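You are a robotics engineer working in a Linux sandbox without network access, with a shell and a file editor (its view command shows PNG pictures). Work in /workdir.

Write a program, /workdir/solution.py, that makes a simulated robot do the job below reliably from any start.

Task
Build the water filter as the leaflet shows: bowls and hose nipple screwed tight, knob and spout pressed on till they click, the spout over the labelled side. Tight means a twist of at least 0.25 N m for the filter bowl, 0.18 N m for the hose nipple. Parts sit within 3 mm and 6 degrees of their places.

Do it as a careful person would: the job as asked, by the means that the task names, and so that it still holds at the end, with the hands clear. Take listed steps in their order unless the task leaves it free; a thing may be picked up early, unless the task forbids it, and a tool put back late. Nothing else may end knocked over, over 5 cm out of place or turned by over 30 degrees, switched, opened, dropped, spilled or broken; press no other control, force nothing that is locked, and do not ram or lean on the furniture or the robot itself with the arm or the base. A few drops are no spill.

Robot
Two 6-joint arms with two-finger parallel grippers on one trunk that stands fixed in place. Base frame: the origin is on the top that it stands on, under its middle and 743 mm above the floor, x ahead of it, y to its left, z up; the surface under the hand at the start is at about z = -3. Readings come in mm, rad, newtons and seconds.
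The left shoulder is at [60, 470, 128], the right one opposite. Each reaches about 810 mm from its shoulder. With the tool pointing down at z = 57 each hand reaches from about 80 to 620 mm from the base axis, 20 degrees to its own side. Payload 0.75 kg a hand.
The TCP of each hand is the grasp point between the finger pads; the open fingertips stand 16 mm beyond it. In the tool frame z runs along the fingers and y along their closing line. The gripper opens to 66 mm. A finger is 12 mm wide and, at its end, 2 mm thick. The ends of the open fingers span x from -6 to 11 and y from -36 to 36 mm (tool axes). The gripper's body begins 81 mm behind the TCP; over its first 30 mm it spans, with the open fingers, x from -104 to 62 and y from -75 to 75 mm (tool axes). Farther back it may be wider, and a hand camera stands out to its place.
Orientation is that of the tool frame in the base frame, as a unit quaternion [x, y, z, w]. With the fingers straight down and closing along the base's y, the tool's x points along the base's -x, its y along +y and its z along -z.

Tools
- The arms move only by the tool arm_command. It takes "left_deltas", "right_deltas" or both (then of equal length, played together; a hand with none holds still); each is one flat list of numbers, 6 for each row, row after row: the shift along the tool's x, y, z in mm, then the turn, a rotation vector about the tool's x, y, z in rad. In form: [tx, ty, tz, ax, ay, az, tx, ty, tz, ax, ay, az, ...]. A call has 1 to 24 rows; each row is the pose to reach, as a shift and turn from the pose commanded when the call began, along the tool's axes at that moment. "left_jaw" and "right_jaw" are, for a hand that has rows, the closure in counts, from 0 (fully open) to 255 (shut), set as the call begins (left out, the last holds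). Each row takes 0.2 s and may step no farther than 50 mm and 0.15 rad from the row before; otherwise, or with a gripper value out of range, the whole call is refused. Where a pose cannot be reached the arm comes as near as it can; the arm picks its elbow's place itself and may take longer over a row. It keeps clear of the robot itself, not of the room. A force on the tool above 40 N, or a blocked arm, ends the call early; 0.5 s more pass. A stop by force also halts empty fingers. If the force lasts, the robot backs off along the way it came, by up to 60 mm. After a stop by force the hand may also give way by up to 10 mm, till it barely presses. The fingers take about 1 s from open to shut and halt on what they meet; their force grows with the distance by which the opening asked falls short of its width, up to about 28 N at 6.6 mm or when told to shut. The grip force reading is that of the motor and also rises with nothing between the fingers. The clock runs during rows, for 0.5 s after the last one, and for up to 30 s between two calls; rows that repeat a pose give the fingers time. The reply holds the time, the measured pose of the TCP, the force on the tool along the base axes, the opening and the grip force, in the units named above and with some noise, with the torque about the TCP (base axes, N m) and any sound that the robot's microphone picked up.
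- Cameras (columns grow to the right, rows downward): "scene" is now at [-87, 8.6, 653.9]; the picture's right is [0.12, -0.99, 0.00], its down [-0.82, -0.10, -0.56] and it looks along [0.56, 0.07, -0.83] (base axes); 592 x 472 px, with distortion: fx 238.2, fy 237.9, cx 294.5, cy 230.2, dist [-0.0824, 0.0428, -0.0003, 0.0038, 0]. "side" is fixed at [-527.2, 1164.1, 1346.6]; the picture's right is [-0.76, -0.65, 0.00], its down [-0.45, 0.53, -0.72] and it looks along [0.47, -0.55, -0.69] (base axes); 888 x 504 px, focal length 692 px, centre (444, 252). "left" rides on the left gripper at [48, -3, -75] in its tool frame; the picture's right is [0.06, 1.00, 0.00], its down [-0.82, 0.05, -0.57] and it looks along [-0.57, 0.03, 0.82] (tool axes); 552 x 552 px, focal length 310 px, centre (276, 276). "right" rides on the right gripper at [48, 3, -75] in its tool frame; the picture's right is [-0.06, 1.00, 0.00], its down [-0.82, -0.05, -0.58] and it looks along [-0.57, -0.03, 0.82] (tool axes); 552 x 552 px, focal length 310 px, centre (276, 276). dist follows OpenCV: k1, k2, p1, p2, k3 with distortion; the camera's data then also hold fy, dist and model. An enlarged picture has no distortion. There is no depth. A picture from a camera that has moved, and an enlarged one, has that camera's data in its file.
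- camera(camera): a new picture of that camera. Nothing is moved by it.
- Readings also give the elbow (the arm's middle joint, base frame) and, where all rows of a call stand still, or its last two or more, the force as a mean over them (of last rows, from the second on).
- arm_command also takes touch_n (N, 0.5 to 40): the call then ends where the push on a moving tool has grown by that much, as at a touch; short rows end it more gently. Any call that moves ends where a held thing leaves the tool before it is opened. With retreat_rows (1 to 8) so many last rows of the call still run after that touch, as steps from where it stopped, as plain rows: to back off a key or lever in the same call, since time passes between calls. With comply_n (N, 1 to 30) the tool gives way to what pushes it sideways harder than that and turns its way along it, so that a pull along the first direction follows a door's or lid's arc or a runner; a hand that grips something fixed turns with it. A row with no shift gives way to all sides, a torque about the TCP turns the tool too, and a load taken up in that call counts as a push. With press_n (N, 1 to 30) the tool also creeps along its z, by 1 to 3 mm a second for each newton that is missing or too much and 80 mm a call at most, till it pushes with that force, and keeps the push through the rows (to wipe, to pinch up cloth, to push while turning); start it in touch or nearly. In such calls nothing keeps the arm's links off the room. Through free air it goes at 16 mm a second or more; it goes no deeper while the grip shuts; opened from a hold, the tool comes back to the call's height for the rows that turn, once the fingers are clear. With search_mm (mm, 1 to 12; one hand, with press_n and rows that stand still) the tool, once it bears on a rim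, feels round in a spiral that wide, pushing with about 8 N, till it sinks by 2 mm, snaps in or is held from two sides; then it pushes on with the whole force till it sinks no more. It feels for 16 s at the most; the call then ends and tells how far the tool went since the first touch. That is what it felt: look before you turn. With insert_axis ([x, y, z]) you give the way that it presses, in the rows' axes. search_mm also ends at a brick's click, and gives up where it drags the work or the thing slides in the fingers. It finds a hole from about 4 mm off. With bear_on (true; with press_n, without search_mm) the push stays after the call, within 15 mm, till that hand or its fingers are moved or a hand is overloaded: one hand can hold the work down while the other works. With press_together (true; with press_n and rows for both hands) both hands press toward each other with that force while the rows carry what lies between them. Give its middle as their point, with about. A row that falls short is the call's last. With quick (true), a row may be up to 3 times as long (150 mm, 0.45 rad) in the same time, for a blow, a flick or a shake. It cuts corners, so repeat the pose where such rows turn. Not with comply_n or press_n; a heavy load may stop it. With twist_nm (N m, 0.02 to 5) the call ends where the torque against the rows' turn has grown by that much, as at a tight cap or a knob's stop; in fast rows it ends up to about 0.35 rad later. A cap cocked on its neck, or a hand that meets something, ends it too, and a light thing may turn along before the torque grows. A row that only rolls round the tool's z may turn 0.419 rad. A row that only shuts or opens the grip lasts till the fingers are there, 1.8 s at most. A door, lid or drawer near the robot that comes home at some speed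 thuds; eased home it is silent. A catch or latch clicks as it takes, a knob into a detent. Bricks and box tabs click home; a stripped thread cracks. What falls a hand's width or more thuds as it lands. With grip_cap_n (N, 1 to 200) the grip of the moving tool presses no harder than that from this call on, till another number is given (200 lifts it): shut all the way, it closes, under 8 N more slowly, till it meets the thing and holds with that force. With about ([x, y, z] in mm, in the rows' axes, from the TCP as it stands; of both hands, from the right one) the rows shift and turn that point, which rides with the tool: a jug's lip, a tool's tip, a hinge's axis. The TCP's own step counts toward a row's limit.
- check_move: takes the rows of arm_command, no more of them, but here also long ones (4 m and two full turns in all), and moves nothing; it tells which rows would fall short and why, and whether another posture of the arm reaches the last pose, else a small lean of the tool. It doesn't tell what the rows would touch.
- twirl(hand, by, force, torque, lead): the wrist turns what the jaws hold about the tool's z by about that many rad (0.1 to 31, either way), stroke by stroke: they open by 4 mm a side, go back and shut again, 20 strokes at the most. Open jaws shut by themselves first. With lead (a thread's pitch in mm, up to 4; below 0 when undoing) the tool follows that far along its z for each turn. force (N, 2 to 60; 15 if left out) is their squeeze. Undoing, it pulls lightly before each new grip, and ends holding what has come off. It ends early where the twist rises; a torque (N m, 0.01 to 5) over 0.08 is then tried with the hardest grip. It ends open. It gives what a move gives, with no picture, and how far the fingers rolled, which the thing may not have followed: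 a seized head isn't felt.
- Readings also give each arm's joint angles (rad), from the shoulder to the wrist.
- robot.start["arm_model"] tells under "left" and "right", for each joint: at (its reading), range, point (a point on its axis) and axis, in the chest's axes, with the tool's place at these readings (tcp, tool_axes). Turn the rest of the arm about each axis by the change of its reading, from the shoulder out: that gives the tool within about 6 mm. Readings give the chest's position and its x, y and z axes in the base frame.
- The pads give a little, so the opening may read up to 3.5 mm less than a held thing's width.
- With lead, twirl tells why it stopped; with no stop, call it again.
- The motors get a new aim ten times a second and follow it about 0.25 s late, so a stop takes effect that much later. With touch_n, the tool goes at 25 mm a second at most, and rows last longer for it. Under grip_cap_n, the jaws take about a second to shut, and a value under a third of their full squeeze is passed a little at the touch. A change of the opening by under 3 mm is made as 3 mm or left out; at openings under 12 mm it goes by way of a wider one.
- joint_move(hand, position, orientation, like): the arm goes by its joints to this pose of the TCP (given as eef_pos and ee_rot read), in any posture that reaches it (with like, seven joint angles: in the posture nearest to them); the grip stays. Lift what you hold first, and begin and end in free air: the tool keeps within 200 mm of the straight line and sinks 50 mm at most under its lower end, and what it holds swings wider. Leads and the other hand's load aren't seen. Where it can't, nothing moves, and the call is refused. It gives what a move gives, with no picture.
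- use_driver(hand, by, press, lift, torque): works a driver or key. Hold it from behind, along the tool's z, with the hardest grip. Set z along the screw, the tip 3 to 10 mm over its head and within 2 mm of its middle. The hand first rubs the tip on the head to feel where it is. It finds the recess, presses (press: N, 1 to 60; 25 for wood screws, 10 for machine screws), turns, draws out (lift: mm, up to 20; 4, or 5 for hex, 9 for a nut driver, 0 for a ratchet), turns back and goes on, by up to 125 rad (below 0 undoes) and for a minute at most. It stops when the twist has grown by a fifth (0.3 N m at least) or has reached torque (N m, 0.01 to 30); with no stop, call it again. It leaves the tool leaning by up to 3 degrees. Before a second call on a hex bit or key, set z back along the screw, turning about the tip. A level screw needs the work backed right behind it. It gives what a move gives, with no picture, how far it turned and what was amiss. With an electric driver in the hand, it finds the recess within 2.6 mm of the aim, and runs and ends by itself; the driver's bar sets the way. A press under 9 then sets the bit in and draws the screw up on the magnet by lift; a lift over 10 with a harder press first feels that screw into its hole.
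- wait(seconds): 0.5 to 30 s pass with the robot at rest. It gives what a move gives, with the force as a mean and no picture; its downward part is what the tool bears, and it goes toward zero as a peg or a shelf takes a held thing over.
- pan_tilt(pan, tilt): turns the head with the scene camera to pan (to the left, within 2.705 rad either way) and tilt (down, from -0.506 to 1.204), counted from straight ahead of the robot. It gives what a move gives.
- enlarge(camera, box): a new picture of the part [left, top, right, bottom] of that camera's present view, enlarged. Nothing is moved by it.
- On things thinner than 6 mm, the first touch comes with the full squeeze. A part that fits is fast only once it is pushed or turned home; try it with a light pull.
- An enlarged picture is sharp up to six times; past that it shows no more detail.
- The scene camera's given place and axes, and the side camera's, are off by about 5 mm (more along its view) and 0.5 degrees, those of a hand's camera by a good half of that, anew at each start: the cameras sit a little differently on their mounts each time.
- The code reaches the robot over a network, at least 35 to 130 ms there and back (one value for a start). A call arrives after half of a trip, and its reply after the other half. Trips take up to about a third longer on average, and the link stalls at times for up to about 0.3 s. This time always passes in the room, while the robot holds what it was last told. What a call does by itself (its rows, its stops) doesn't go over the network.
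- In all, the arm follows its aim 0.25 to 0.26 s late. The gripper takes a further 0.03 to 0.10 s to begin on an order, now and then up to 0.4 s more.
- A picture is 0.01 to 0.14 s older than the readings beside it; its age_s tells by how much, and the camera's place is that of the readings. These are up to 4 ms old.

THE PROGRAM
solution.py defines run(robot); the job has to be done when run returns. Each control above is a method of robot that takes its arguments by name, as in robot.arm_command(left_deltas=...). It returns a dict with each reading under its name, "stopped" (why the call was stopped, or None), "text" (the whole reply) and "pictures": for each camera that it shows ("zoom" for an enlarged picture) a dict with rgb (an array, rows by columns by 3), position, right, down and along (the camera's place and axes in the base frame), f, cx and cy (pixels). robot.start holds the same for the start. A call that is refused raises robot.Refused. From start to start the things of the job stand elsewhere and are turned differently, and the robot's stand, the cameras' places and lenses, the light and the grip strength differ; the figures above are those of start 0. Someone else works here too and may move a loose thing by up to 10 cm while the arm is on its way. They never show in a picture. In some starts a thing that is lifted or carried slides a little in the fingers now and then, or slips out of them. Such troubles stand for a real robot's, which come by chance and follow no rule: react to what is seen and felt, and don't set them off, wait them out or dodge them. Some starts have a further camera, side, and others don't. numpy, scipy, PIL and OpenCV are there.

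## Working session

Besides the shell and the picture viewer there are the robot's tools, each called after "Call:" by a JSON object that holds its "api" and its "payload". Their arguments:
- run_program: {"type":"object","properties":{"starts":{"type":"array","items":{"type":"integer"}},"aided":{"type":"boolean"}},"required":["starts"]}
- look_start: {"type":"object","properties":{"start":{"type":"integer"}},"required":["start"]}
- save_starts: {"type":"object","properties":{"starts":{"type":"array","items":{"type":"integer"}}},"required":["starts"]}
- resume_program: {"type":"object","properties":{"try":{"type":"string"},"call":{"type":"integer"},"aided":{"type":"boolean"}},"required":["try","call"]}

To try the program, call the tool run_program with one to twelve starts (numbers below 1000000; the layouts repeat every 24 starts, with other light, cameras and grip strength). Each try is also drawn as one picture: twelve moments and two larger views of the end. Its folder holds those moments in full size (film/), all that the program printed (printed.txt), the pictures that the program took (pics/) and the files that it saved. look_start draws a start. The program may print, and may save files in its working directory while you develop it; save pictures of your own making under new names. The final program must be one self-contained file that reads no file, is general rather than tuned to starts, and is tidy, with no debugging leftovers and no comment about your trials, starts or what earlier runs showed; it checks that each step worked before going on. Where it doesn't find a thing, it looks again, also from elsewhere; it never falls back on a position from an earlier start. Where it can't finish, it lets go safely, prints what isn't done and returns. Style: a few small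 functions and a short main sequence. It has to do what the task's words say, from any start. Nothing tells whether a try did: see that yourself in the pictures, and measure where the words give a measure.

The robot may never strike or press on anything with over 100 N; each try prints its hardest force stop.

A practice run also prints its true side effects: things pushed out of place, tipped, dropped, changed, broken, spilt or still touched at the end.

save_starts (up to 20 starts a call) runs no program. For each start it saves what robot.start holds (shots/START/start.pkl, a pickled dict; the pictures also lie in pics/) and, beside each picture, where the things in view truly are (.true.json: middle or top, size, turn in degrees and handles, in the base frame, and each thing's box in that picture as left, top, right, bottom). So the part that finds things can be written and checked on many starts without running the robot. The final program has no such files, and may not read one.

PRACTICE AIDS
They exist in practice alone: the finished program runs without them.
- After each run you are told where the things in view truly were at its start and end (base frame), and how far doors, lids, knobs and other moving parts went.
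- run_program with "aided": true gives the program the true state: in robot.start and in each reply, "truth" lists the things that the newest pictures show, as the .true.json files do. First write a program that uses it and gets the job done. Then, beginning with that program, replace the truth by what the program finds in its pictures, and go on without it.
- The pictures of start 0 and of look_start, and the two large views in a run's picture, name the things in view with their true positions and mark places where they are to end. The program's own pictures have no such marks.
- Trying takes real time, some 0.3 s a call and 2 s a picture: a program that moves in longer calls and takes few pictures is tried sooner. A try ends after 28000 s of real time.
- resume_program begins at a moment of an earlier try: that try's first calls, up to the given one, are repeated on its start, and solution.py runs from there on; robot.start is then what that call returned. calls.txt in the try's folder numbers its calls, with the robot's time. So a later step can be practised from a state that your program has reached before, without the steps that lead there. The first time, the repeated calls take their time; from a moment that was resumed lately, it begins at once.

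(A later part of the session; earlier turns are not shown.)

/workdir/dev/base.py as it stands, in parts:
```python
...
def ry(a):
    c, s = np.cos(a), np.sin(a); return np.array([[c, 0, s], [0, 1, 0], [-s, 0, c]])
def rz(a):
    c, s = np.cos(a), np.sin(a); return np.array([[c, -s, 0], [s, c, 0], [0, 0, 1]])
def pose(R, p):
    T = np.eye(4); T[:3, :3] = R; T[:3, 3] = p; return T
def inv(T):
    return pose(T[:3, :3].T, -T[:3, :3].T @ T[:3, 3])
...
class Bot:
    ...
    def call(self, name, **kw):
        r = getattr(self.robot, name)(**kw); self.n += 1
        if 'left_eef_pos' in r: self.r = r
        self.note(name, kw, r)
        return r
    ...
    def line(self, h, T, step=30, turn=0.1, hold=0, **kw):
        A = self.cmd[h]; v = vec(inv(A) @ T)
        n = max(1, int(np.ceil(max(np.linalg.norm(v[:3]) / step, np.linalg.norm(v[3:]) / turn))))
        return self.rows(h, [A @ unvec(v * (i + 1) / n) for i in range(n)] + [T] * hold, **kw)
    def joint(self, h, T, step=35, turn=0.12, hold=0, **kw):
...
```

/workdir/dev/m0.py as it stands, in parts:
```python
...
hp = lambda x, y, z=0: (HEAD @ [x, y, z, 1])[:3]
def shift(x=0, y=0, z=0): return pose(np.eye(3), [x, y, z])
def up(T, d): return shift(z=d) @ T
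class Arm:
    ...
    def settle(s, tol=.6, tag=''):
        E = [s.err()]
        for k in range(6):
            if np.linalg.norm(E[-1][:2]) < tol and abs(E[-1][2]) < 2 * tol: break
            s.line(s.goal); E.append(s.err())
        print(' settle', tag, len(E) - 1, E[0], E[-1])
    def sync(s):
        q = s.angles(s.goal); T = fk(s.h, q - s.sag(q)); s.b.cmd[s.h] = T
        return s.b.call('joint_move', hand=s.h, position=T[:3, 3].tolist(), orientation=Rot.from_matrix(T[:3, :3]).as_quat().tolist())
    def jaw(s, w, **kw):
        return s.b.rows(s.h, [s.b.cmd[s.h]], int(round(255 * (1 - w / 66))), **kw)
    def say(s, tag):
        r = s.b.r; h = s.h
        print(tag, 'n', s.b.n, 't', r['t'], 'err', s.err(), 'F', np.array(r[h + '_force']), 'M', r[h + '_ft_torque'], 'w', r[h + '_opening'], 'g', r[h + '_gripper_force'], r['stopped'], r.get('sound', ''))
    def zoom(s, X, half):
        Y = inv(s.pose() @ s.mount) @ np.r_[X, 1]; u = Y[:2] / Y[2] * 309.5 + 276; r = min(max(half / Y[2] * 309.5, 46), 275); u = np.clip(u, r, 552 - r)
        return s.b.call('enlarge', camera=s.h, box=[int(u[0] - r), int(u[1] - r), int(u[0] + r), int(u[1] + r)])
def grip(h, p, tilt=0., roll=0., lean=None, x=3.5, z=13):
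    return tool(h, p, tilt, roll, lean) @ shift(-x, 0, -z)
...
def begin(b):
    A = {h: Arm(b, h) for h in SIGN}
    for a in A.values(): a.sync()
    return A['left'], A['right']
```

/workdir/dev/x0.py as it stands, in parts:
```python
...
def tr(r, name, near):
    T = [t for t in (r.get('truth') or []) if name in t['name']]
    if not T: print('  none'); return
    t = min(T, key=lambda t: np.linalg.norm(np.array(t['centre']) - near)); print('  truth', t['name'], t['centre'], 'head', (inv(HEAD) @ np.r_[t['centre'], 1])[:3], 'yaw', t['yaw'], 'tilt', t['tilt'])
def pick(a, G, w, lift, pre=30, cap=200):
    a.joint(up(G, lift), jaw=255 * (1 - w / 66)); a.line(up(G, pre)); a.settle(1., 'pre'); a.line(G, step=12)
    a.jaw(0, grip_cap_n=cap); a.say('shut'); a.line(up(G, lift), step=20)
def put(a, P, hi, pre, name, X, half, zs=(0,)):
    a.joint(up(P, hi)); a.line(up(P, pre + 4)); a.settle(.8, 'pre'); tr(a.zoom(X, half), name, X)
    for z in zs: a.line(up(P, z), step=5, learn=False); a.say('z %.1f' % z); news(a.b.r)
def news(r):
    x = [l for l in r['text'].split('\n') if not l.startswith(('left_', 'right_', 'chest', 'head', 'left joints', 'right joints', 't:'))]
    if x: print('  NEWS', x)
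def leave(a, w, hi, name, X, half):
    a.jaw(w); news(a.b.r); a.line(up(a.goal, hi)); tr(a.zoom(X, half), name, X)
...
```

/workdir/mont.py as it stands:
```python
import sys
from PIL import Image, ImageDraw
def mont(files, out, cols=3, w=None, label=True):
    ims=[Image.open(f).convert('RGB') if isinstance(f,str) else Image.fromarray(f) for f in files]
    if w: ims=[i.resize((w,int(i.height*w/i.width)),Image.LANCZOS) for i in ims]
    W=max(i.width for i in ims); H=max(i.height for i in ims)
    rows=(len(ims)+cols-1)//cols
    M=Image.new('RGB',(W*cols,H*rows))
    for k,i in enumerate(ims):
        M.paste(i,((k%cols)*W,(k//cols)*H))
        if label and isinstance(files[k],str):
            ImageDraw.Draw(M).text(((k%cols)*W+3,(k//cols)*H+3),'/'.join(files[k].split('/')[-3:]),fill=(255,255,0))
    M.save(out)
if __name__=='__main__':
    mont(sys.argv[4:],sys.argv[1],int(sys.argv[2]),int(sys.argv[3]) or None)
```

```bash
cd /workdir; d=$(ls -d runs/* | tail -1); cat $d/printed.txt | grep -v -i "warn\|ret = \|arrmean\|nan" | cut -c1-190 | head -100
```

```text
 settle  4 [-1.78  0.87 -0.73  0.11  0.11  0.32] [-0.38  0.37 -0.03  0.03  0.09 -0.04]
tiny sd of diff/1.41 [0. 0. 0. 0. 0. 0.]
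[[ -0.97  -0.97  -0.97  -0.97  -0.97  -0.97]
 [ -0.74  -0.74  -0.74  -0.74  -0.74  -0.74]
 [-16.24 -16.24 -16.24 -16.24 -16.24 -16.24]]
.05 sd of diff/1.41 [0. 0. 0. 0. 0. 0.]
[[ -0.97  -0.97  -0.97  -0.97  -0.97  -0.97]
 [ -0.74  -0.74  -0.74  -0.74  -0.74  -0.74]
 [-16.19 -16.14 -16.09 -16.04 -15.99 -15.94]]
.3 sd of diff/1.41 [0.09 0.22 0.24 0.07 0.04 0.04]
[[ -0.97  -0.87  -0.77  -0.77  -0.77  -0.77  -0.47  -0.17  -0.17  -0.07  -0.07  -0.07]
 [ -0.74  -0.54  -0.44  -0.34  -0.34  -0.34   0.06   0.46   0.56   0.16   0.26   0.86]
 [-15.64 -15.24 -14.94 -14.44 -14.14 -13.84 -13.64 -13.24 -12.84 -11.54 -11.24 -10.74]]
1 sd of diff/1.41 [0.21 0.3  0.46 0.09 0.05 0.04]
[[  0.13   0.03   0.03  -0.07  -0.17  -0.17   0.13   0.03  -0.47  -0.47  -0.07  -0.37]
 [  0.86   0.86   0.86   0.76   0.36   0.36   0.76   0.66   0.06   0.06   0.56  -0.14]
 [-10.54 -10.94  -9.94  -9.64 -10.54 -10.94 -10.24 -10.54 -11.84 -11.24 -10.84 -11.14]]
3 sd of diff/1.41 [0.11 0.12 0.47 0.03 0.05 0.01]
[[ -0.37  -0.57   0.03  -0.27  -0.27  -0.47  -0.27  -0.37  -0.37  -0.67  -0.67  -0.67]
 [  0.16  -0.24   0.96   0.16   0.16   0.16   0.46   0.36   0.26  -0.04  -0.14  -0.04]
 [-10.34  -9.94  -6.74  -8.54  -7.24  -6.94  -5.54  -4.54  -4.74  -4.54  -4.74  -3.24]]
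3 rows sd of diff/1.41 [0.23 0.4  0.76 0.06 0.02 0.04]
[[-0.67 -0.67 -0.97 -1.17 -1.07 -0.67 -0.57 -1.07 -0.77 -1.07 -1.17 -1.57]
 [-0.54  0.06 -0.44 -0.64 -0.44 -0.14  0.26 -0.54 -0.24 -0.34 -0.64 -1.84]
 [-3.04 -3.64 -3.84 -2.14 -2.34 -2.74 -2.44 -3.74 -2.14 -3.34 -1.94 -2.34]]
3 hold sd of diff/1.41 [0.18 0.3  0.42 0.06 0.03 0.06]
[[-1.07 -0.87 -1.07 -0.77 -0.57 -0.67 -0.47 -0.27 -0.57 -0.57 -0.87 -0.47]
 [-0.94 -1.54 -1.94 -1.44 -1.24 -1.34 -1.04 -0.34 -0.94 -1.24 -1.34 -0.84]
 [-1.84 -1.94 -2.14 -2.64 -3.04 -3.04 -2.94 -1.94 -2.14 -2.34 -2.94 -1.84]]
[[ -1.17]
 [ -1.54]
 [-17.04]]
hold sd of diff/1.41 [0. 0. 0. 0. 0. 0.]
[[ -1.27  -1.27  -1.27  -1.27]
 [ -1.64  -1.64  -1.64  -1.64]
 [-16.24 -16.14 -16.14 -16.14]]
[[ 0.53]
 [ 0.46]
 [-7.24]]
hold sd of diff/1.41 [0. 0. 0. 0. 0. 0.]
[[ 0.03  0.03  0.03  0.03]
 [ 0.56  0.56  0.56  0.56]
 [-7.24 -7.24 -7.24 -7.24]]
y sd of diff/1.41 [0.33 0.29 0.34 0.05 0.04 0.01]
[[-1.07 -2.17 -2.87 -3.87 -4.47 -5.17 -4.67 -5.57 -5.07 -4.97 -5.27 -5.17 -4.57 -4.97 -5.17]
 [-0.04 -0.64 -1.04 -1.64 -2.04 -2.44 -2.04 -2.74 -2.04 -1.94 -2.04 -2.14 -1.64 -1.84 -2.04]
 [-7.44 -7.44 -7.34 -7.34 -8.74 -9.14 -8.74 -8.94 -8.24 -7.94 -8.14 -8.64 -7.94 -8.54 -8.04]]
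y- sd of diff/1.41 [0.35 0.24 0.22 0.02 0.05 0.  ]
[[-3.97 -2.97 -2.07 -0.87  0.03  0.13  0.53  0.73  0.93  1.43  0.53  0.93  1.63  1.23  1.83]
 [-1.74 -1.14 -0.84 -0.24  0.16 -0.14  0.06  0.06 -0.04  0.16 -0.64 -0.74 -0.34 -0.54 -0.24]
 [-8.04 -8.04 -7.94 -7.94 -8.44 -9.34 -9.14 -8.84 -8.34 -8.64 -8.94 -8.74 -8.54 -8.24 -8.64]]
touch sd of diff/1.41 [0.17 0.13 0.42 0.08 0.05 0.08]
[[ 1.03  0.63  0.53  0.83  0.93  0.63  1.03  0.63  0.63  0.43  0.23  0.23]
 [-0.94 -1.44 -1.44 -1.34 -1.44 -1.44 -1.14 -1.24 -1.34 -1.24 -1.54 -1.74]
 [-7.84 -8.24 -7.74 -6.34 -6.44 -5.94 -3.94 -3.44 -2.94 -2.24 -2.34 -1.84]]
```

```bash
cd /workdir
cat > dev/e8.py <<'E'
def main(b):
    L, R = begin(b)
    R.line(up(R.goal, 100))
    G = grip('right', [119, -180, TABLE + 13]); pick(R, G, 50, 110, 25); rel = inv(R.pose()) @ shift(119, -180, TABLE); rel[1, 3] = 0
    X = hp(26.5, -188.3, 0); P = grip('right', X + [0, 0, 13]); P = shift(*(X - (P @ rel)[:3, 3])) @ P
    put(R, P, 60, 23, 'knob', X + [0, 0, 20], 40, ())
    for z in (23, 20, 17, 14, 11): R.line(up(P, z), step=2); R.say('z %d' % z); news(b.r)
    leave(R, 50, 35, 'knob', X + [0, 0, 20], 40)
    Q = grip('right', X + [0, 0, 33], z=17); R.line(up(Q, 8), jaw=255); R.line(up(Q, 2))
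    for z in range(-2, -24, -3):
        R.line(up(Q, z), learn=False); R.say('z %d' % z); news(b.r)
        if b.r['stopped'] or 'click' in b.r['text'] or b.r['right_force'][2] > 30: break
    R.line(up(Q, 30)); R.line(up(Q, 60), jaw=0); tr(R.zoom(X + [0, 0, 20], 40), 'knob', X); R.sync()
    O = pose(rz(np.radians(183)) @ ry(.035), [338.3, -301.6, 17]); G = O @ pose(rz(np.radians(-90)) @ ry(np.pi - .96), [0, 0, 45]) @ shift(-3.5, 0, -14)
    A = G @ shift(0, 0, -50); R.line(up(R.goal, 150)); R.joint(up(A, 170), jaw=130); R.line(A); R.settle(.8); R.zoom((O @ [0, 0, 30, 1])[:3], 45); b.call('camera', camera='right')
    R.line(G, step=12); R.settle(.8); R.jaw(0); R.say('shut'); rel = inv(R.pose()) @ O; R.line(up(G, 70), step=15)
    tr(R.zoom((R.pose() @ rel @ [0, 0, 25, 1])[:3], 35), 'spout', [300, -300, 100])
    X = hp(-37.3, -188.2, 0); P = pose(rz(np.radians(180 - 3.72)), X) @ inv(rel)
    put(R, P, 70, 20, 'spout', X + [0, 0, 25], 35, ())
    for z in (20, 17, 14, 11, 8): R.line(up(P, z), step=2); R.say('z %d' % z); news(b.r)
    tr(R.zoom(X + [0, 0, 25], 35), 'spout', X)
    for z in range(5, -30, -3):
        R.line(up(P, z), learn=False); R.say('z %d' % z); news(b.r)
        if b.r['stopped'] or 'click' in b.r['text'] or b.r['right_force'][2] > 30: break
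    tr(R.zoom(X + [0, 0, 25], 35), 'spout', X)
    R.line(up(P, 3), learn=False); R.jaw(30); R.line(up(P, 8) @ shift(0, 0, -60)); tr(R.zoom(X + [0, 0, 25], 45), 'spout', X)
E
cat dev/base.py dev/m0.py dev/x0.py dev/e8.py > solution.py
```

```text
(no output)
```

Call:
{"api": "run_program", "payload": {"starts": [0], "aided": true}}

```text
start 0: the program ran to its end; ended at 75 s after 78 calls; force stops 0; side effects: none; picture: runs/013_start0/film.png
truly, at the start (base frame, mm): rubber seal middle [242.0, 575.0, 16.0], turned -91.0 degrees; sediment cartridge middle [477.0, 290.0, 50.0], turned -60.0 degrees; end plug middle [95.0, -93.0, 11.0], turned -56.0 degrees; rubber seal middle [241.0, 495.0, 16.0], turned -91.0 degrees; carbon cartridge middle [475.0, 401.0, 50.0], turned -105.0 degrees; end plug middle [423.0, -52.0, 11.0], turned -90.0 degrees; rubber seal middle [239.0, 414.0, 16.0], turned -91.0 degrees; clay cartridge middle [412.0, 197.0, 50.0], turned -95.0 degrees; end plug middle [290.0, -177.0, 11.0], turned -107.0 degrees; inlet sieve middle [418.0, 310.0, 12.0], turned -73.0 degrees; filter bowl middle [416.0, 57.0, 72.0], turned -60.0 degrees; filter bowl middle [510.0, -7.0, 72.0], turned -99.0 degrees; filter bowl middle [425.0, -155.0, 72.0], turned -55.0 degrees; hose nipple middle [345.0, 463.0, 21.0], turned -108.0 degrees; filter tap knob middle [119.0, -180.0, 9.0], turned -65.0 degrees; filter spout middle [307.0, -303.0, 107.0], turned -87.0 degrees
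truly, at the end (base frame, mm): rubber seal middle [242.0, 575.0, 16.0], turned -91.0 degrees; sediment cartridge middle [477.0, 290.0, 50.0], turned -60.0 degrees; end plug middle [95.0, -93.0, 11.0], turned -56.0 degrees; rubber seal middle [241.0, 495.0, 16.0], turned -91.0 degrees; carbon cartridge middle [475.0, 401.0, 50.0], turned -105.0 degrees; end plug middle [423.0, -52.0, 11.0], turned -90.0 degrees; rubber seal middle [239.0, 414.0, 16.0], turned -91.0 degrees; clay cartridge middle [412.0, 197.0, 50.0], turned -95.0 degrees; end plug middle [290.0, -177.0, 11.0], turned -107.0 degrees; inlet sieve middle [418.0, 310.0, 12.0], turned -73.0 degrees; filter bowl middle [416.0, 57.0, 72.0], turned -60.0 degrees; filter bowl middle [510.0, -7.0, 72.0], turned -99.0 degrees; filter bowl middle [425.0, -155.0, 72.0], turned -55.0 degrees; hose nipple middle [345.0, 463.0, 21.0], turned -108.0 degrees; filter tap knob middle [313.0, -86.0, 57.0], turned -42.0 degrees; filter spout middle [265.0, -146.0, 47.0], turned -102.0 degrees
ad [  31.11 -394.49   69.7 ] yaw -88.0 tilt 4
 settle pre 3 [ 1.61  0.8   0.3  -0.15 -0.19 -0.56] [ 0.18  0.01  0.07  0.05 -0.03  0.17]
  truth filter spout [266.0, -153.0, 46.0] head [ -15.83 -258.25    9.7 ] yaw -107.0 tilt 81
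z 20 n 56 t 57.6 err [ 0.6  -0.75  1.13  0.22 -0.38 -0.19] F [1.3 1.  3.2] M [-0.08, -0.04, -0.06] w 0.0 g 22.2 None 
z 17 n 57 t 58.5 err [ 0.08 -0.47  0.44 -0.15  0.11 -0.02] F [-0.2  1.   4.1] M [-0.07, -0.04, -0.08] w 0.0 g 22.0 None 
z 14 n 58 t 59.5 err [ 0.6   0.07 -0.5  -0.11 -0.1  -0.11] F [1.1 0.7 3.3] M [-0.04, 0.03, -0.01] w 0.0 g 22.0 None 
z 11 n 59 t 60.5 err [ 1.12 -0.27 -1.42 -0.13 -0.08 -0.1 ] F [0.4 0.2 4.2] M [-0.1, 0.0, -0.1] w 0.0 g 22.0 None 
z 8 n 60 t 61.5 err [ 0.23 -0.   -0.98  0.26  0.1  -0.09] F [1.4 1.  3.6] M [-0.05, 0.02, -0.06] w 0.0 g 22.0 None 
  truth filter spout [266.0, -153.0, 46.0] head [ -15.83 -258.25    9.7 ] yaw -107.0 tilt 81
z 5 n 62 t 62.3 err [-1.17  0.46 -0.86 -0.13  0.29 -0.07] F [-2.2 -4.2  1.7] M [0.08, 0.08, 0.0] w 0.0 g 21.9 None 
z 2 n 63 t 63.1 err [-1.27  0.65  0.19  0.33  0.18  0.33] F [-0.1  2.1  3.4] M [-0.11, 0.01, -0.06] w 0.0 g 22.0 None 
z -1 n 64 t 63.9 err [-0.94  0.81 -0.13  0.31  0.12  0.13] F [0.  2.1 4.7] M [-0.11, 0.0, -0.09] w 0.0 g 21.8 None 
z -4 n 65 t 64.6 err [-0.88  1.19  0.66  0.3   0.13  0.14] F [0.8 1.9 3.7] M [-0.16, 0.0, -0.1] w 0.0 g 21.5 None 
z -7 n 66 t 65.4 err [ 0.48  0.46  0.17 -0.01 -0.07  0.04] F [1.5 0.6 3.6] M [0.02, 0.09, 0.06] w 0.0 g 21.9 None 
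z -10 n 67 t 66.3 err [ 0.5   0.52  0.45  0.09 -0.02 -0.2 ] F [1.5 1.3 4.3] M [-0.09, -0.01, -0.05] w 0.0 g 21.6 None 
z -13 n 68 t 67.1 err [ 0.76  0.9   0.55  0.02 -0.01 -0.01] F [2.6 0.7 3.7] M [-0.08, -0.02, -0.1] w 0.0 g 21.7 None 
z -16 n 69 t 67.8 err [ 0.12  0.18  1.94  0.01 -0.   -0.  ] F [1.5 1.5 3.5] M [-0.13, 0.02, -0.08] w 0.0 g 22.1 None 
z -19 n 70 t 68.6 err [0.25 0.57 2.12 0.15 0.07 0.23] F [-0.4 -1.5  5.7] M [-0.09, 0.04, -0.06] w 0.0 g 21.7 None 
z -22 n 71 t 69.4 err [ 0.86  1.04  2.6   0.35 -0.14 -0.05] F [1.9 0.5 4.6] M [-0.11, 0.02, -0.04] w 0.0 g 22.0 None 
z -25 n 72 t 70.2 err [ 0.52  1.42  2.8   0.24 -0.02 -0.07] F [ 1.5 -0.5  4.2] M [0.0, 0.05, -0.06] w 0.0 g 21.8 None 
z -28 n 73 t 70.9 err [-0.09  2.01  3.66  0.78  0.16 -0.06] F [0.5 0.5 6.7] M [-0.12, 0.02, -0.07] w 0.0 g 21.8 None 
  truth filter spout [265.0, -146.0, 47.0] head [ -17.28 -251.33   10.7 ] yaw -102.0 tilt 81
  truth filter spout [265.0, -146.0, 47.0] head [ -17.28 -251.33   10.7 ] yaw -102.0 tilt 81
```

```bash
cd /workdir; d=$(ls -d runs/* | tail -1); grep -v settle $d/printed.txt | cut -c1-190 | head -32;  python3 mont.py tmp/a.png 5 310 $(ls $d/pics/*.png | grep -v 000_ | head -30)
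```

```text
shut n 9 t 11.4 err [ 0.94 -2.18 -0.66 -0.22 -0.11  0.1 ] F [ 0.6 -0.1  3.1] M [-0.01, -0.08, -0.01] w 30.2 g 28.5 None 
  truth filter tap knob [315.0, -84.0, 189.0] head [  28.59 -186.22  152.7 ] yaw -87.0 tilt 0
z 23 n 15 t 18.1 err [-0.35  0.41  2.66  0.16 -0.07  0.47] F [-0.2  2.1  1.6] M [0.03, -0.1, -0.05] w 30.2 g 27.9 None 
z 20 n 16 t 19.1 err [-0.86  0.77  0.36  0.27 -0.02  0.23] F [ 0.7 -0.4  0.9] M [0.1, 0.04, 0.05] w 30.2 g 28.1 None 
z 17 n 17 t 20.1 err [-0.36  0.36  1.26  0.01 -0.02  0.08] F [2.7 3.9 3.4] M [-0.12, 0.01, 0.05] w 30.2 g 28.1 None 
z 14 n 18 t 21.1 err [-0.36  0.43 -0.15  0.11  0.03 -0.02] F [2.7 3.8 2.7] M [-0.11, -0.01, 0.0] w 30.2 g 28.1 None 
z 11 n 19 t 22.0 err [-0.57  0.2  -0.85  0.11  0.03 -0.01] F [2.8 3.5 2.2] M [-0.1, -0.03, 0.01] w 30.2 g 28.2 None 
  NEWS ['heard: thud']
  truth filter tap knob [313.0, -85.0, 58.0] head [  26.66 -187.34   21.7 ] yaw -42.0 tilt 0
z -2 n 25 t 27.2 err [-0.36  0.54  1.2   0.13  0.06  0.02] F [0.8 2.  6.4] M [-0.11, 0.15, -0.01] w 0.0 g 18.4 None 
z -5 n 26 t 27.9 err [-0.26  0.64  4.1   0.13  0.06 -0.08] F [ 1.2  3.4 11.9] M [-0.27, 0.21, -0.02] w 0.0 g 19.0 None 
z -8 n 27 t 28.8 err [-0.26  0.64  7.1   0.18 -0.05 -0.08] F [ 0.8  0.5 14.1] M [-0.33, 0.25, 0.05] w 0.0 g 18.6 None 
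z -11 n 28 t 29.6 err [-0.27  0.64 10.12  0.59 -0.35  0.02] F [-1.4 -3.  16.1] M [-0.22, 0.21, -0.1] w 0.0 g 18.9 None 
z -14 n 29 t 30.5 err [-0.67  0.64 12.41  0.54 -0.25  0.08] F [-2.5 -4.8 18.7] M [-0.4, 0.23, 0.11] w 0.0 g 18.7 None 
  NEWS ['heard: snap']
z -17 n 30 t 31.4 err [-0.67  0.64 15.41  0.54 -0.25  0.08] F [-2.8 -3.6 21.9] M [-0.53, 0.33, 0.05] w 0.0 g 18.9 None 
z -20 n 31 t 32.2 err [-0.78  0.64 18.43  0.95 -0.55  0.08] F [-2.3 -3.  24.7] M [-0.57, 0.29, 0.05] w 0.0 g 18.7 None 
z -23 n 32 t 33.0 err [-0.68  0.64 21.43  0.95 -0.55  0.08] F [-5.3 -5.  30.4] M [-0.65, 0.4, -0.07] w 0.0 g 19.4 None 
  truth filter tap knob [313.0, -86.0, 57.0] head [  26.73 -188.34   20.7 ] yaw -42.0 tilt 0
shut n 47 t 49.4 err [ 0.05 -2.08 -0.04  0.24 -0.28 -0.34] F [ 2.  -1.2 -1.3] M [0.12, -0.05, 0.05] w 0.0 g 21.6 None 
  truth filter spout [304.0, -292.0, 106.0] head [  31.11 -394.49   69.7 ] yaw -88.0 tilt 4
  truth filter spout [266.0, -153.0, 46.0] head [ -15.83 -258.25    9.7 ] yaw -107.0 tilt 81
z 20 n 56 t 57.6 err [ 0.6  -0.75  1.13  0.22 -0.38 -0.19] F [1.3 1.  3.2] M [-0.08, -0.04, -0.06] w 0.0 g 22.2 None 
z 17 n 57 t 58.5 err [ 0.08 -0.47  0.44 -0.15  0.11 -0.02] F [-0.2  1.   4.1] M [-0.07, -0.04, -0.08] w 0.0 g 22.0 None 
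z 14 n 58 t 59.5 err [ 0.6   0.07 -0.5  -0.11 -0.1  -0.11] F [1.1 0.7 3.3] M [-0.04, 0.03, -0.01] w 0.0 g 22.0 None 
z 11 n 59 t 60.5 err [ 1.12 -0.27 -1.42 -0.13 -0.08 -0.1 ] F [0.4 0.2 4.2] M [-0.1, 0.0, -0.1] w 0.0 g 22.0 None 
z 8 n 60 t 61.5 err [ 0.23 -0.   -0.98  0.26  0.1  -0.09] F [1.4 1.  3.6] M [-0.05, 0.02, -0.06] w 0.0 g 22.0 None 
  truth filter spout [266.0, -153.0, 46.0] head [ -15.83 -258.25    9.7 ] yaw -107.0 tilt 81
z 5 n 62 t 62.3 err [-1.17  0.46 -0.86 -0.13  0.29 -0.07] F [-2.2 -4.2  1.7] M [0.08, 0.08, 0.0] w 0.0 g 21.9 None 
z 2 n 63 t 63.1 err [-1.27  0.65  0.19  0.33  0.18  0.33] F [-0.1  2.1  3.4] M [-0.11, 0.01, -0.06] w 0.0 g 22.0 None 
z -1 n 64 t 63.9 err [-0.94  0.81 -0.13  0.31  0.12  0.13] F [0.  2.1 4.7] M [-0.11, 0.0, -0.09] w 0.0 g 21.8 None 
z -4 n 65 t 64.6 err [-0.88  1.19  0.66  0.3   0.13  0.14] F [0.8 1.9 3.7] M [-0.16, 0.0, -0.1] w 0.0 g 21.5 None 
```

View /workdir/tmp/a.png

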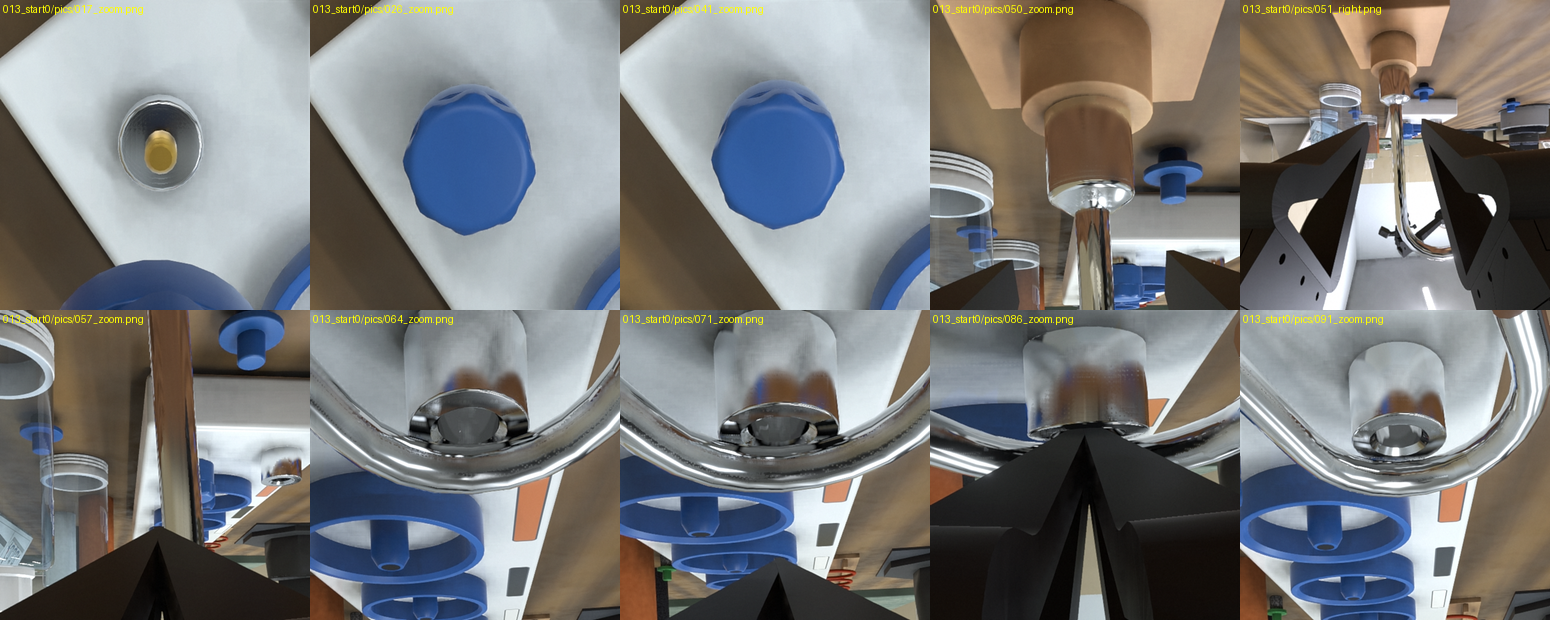

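```bash
cd /workdir; ls dev runs shots; cat dev/base.py
```

```text
dev:
ba1.py
ba2.py
ba3.py
ba4.py
ba5.py
ba6.py
base.py
body.py
e1.py
e2.py
e3.py
e4.py
e5.py
e6.py
e7.py
e8.py
k0.py
kin1.py
lag.py
lag2.py
lag3.py
lag4.py
m0.py
sp.py
tools.py
x0.py

runs:
001_start0
003_start0
004_start0
005_start0
006_start0
006_start4
006_start7
007_start0
008_start0
009_start0
010_start0
011_start0
012_start0
013_start0

shots:
0
1
10
11
2
3
4
5
6
7
8
9
import pickle, time
import numpy as np
import cv2
from scipy.spatial.transform import Rotation as Rot
np.set_printoptions(precision=2, suppress=True, linewidth=200)
SIGN = {'left': -1.0, 'right': 1.0}
LO = np.array([-3.054, -1.815, 0.035, -3.054, -1.832, -3.054])
HI = np.array([3.054, 1.221, 3.106, 3.054, 2.199, 3.054])
def rx(a):
    c, s = np.cos(a), np.sin(a); return np.array([[1, 0, 0], [0, c, -s], [0, s, c]])
def ry(a):
    c, s = np.cos(a), np.sin(a); return np.array([[c, 0, s], [0, 1, 0], [-s, 0, c]])
def rz(a):
    c, s = np.cos(a), np.sin(a); return np.array([[c, -s, 0], [s, c, 0], [0, 0, 1]])
def pose(R, p):
    T = np.eye(4); T[:3, :3] = R; T[:3, 3] = p; return T
def inv(T):
    return pose(T[:3, :3].T, -T[:3, :3].T @ T[:3, 3])
def vec(T):
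    return np.r_[T[:3, 3], Rot.from_matrix(T[:3, :3]).as_rotvec()]
def unvec(v):
    return pose(Rot.from_rotvec(v[3:6]).as_matrix(), v[:3])
def fk(hand, q):
    s = SIGN[hand]
    R = rz(s * q[0]) @ ry(q[1])
    p = np.array([60, -470 * s, 128.0]) + R @ [59.55, 0, 300]
    R = R @ ry(q[2])
    p = p + R[:, 2] * 300
    R = R @ rz(s * q[3]) @ ry(q[4]) @ rz(s * q[5])
    return pose(R, p + R[:, 2] * 199.7)
def ik(hand, T, check=True):
    s = SIGN[hand]
    w = T[:3, 3] - T[:3, 2] * 199.7 - [60, -470 * s, 128.0]
    yaw = np.arctan2(w[1], w[0]); r = np.hypot(w[0], w[1]); d = np.hypot(r, w[2])
    L = np.hypot(59.55, 300); off = np.arctan2(59.55, 300)
    c = (d * d - L * L - 300 ** 2) / (2 * L * 300)
    if abs(c) > 1: return None
    bend = np.arccos(c)
    q1 = np.arctan2(r, w[2]) - np.arctan2(300 * np.sin(bend), L + 300 * np.cos(bend)) - off
    q2 = bend + off
    M = (rz(yaw) @ ry(q1 + q2)).T @ T[:3, :3]
    q = np.array([s * yaw, q1, q2, s * np.arctan2(M[1, 2], M[0, 2]), np.arccos(np.clip(M[2, 2], -1, 1)), s * np.arctan2(M[2, 1], -M[2, 0])])
    return q if not check or np.all(q > LO) and np.all(q < HI) else None
def tool(hand, p, tilt=0.0, roll=0.0, lean=None):
    """tool leaning outward (from the shoulder) by tilt, rolled about its z"""
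    s = SIGN[hand]
    yaw = np.arctan2(p[1] + 470 * s, p[0] - 60) if lean is None else lean
    return pose(rz(yaw) @ ry(np.pi - tilt) @ rz(roll), p)

class Bot:
    def __init__(self, robot):
        self.robot = robot; self.r = robot.start; self.log = []; self.n = 0
        self.cmd = {h: self.read(h) for h in SIGN}
        self.note('start', {}, robot.start)
    def note(self, name, kw, r):
        d = {k: v for k, v in r.items() if k not in ('pictures',)}
        d['pictures'] = {k: {a: b for a, b in v.items() if a != 'rgb'} for k, v in r.get('pictures', {}).items()}
        self.log.append(dict(n=self.n, name=name, kw=kw, r=d, cmd={h: self.cmd[h].copy() for h in SIGN}, last={k: v for k, v in self.r.items() if k != 'pictures'}))
    def save(self):
        pickle.dump(self.log, open('log.pkl', 'wb'))
    def call(self, name, **kw):
        r = getattr(self.robot, name)(**kw); self.n += 1
        if 'left_eef_pos' in r: self.r = r
        self.note(name, kw, r)
        return r
    def read(self, h):
        return pose(Rot.from_quat(self.r[h + '_ee_rot']).as_matrix(), self.r[h + '_eef_pos'])
    def q(self, h):
        return np.array(self.r[h + '_joint angles'])[[0, 1, 3, 4, 5, 6]]
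    def rows(self, h, poses, jaw=None, **kw):
        P = []
        for A, B in zip([self.cmd[h]] + poses, poses):
            v = vec(inv(A) @ B); n = 1 if np.abs(v[:5]).max() < 1e-6 else int(max(np.linalg.norm(v[:3]) / 48, np.linalg.norm(v[3:]) / .145)) + 1
            P += [A @ unvec(v * (i + 1) / n) for i in range(n)]
        poses = P
        for i in range(0, len(poses), 24):
            part = poses[i:i + 24]
            d = np.concatenate([vec(inv(self.cmd[h]) @ T) for T in part])
            a = {h + '_deltas': [float(x) for x in d]}
            if jaw is not None: a[h + '_jaw'] = int(jaw)
            self.cmd[h] = part[-1]
            r = self.call('arm_command', **a, **kw)
            if r['stopped']: print('STOPPED', self.n, r['stopped']); return r
        return r
    def line(self, h, T, step=30, turn=0.1, hold=0, **kw):
        A = self.cmd[h]; v = vec(inv(A) @ T)
        n = max(1, int(np.ceil(max(np.linalg.norm(v[:3]) / step, np.linalg.norm(v[3:]) / turn))))
        return self.rows(h, [A @ unvec(v * (i + 1) / n) for i in range(n)] + [T] * hold, **kw)
    def joint(self, h, T, step=35, turn=0.12, hold=0, **kw):
        a, b = ik(h, self.cmd[h]), ik(h, T)
        n = 1
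        while True:
            P = [fk(h, a + (b - a) * i / n) for i in range(n + 1)]
            D = np.array([vec(inv(x) @ y) for x, y in zip(P, P[1:])])
            if np.linalg.norm(D[:, :3], axis=1).max() < step and np.linalg.norm(D[:, 3:], axis=1).max() < turn: break
            n += 1
        return self.rows(h, P[1:] + [T] * hold, **kw)
    def err(self, h):
        A, B = self.cmd[h], self.read(h)
        return np.r_[B[:3, 3] - A[:3, 3], np.degrees(Rot.from_matrix(B[:3, :3] @ A[:3, :3].T).as_rotvec())]
def run(robot):
    b = Bot(robot)
    try: main(b)
    finally: b.save()
def frames(hand,q):
    s=SIGN[hand]; out=[]; R=rz(s*q[0]); p=np.array([60,-470*s,128.]); out.append((p,s*R[:,2])); out.append((p,R[:,1]))
    R=R@ry(q[1]); p=p+R@[59.55,0,300]; out.append((p,R[:,1])); R=R@ry(q[2]); out.append((p+R[:,2]*200,s*R[:,2])); p=p+R[:,2]*300
    R=R@rz(s*q[3]); out.append((p,R[:,1])); R=R@ry(q[4]); out.append((p+R[:,2]*100,s*R[:,2])); return out
def jac(hand,q):
    p=fk(hand,q)[:3,3]
    return np.array([np.r_[np.cross(a,p-o)/1000,a] for o,a in frames(hand,q)]).T
def grav(hand,q):
    F=frames(hand,q); T=fk(hand,q)
    masses=[(1,(F[1][0]+F[2][0])/2+ (F[2][0]-F[1][0])*.2,.8),(2,(F[2][0]+F[3][0])/2,.35),(3,(F[3][0]+F[4][0])/2,.4),(5,T[:3,3]-T[:3,2]*110,.75)]
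    return np.array([sum(np.cross(c-F[j][0],[0,0,-9.81*m])@F[j][1] for k,c,m in masses if k>=j)/1000 for j in range(6)])
```

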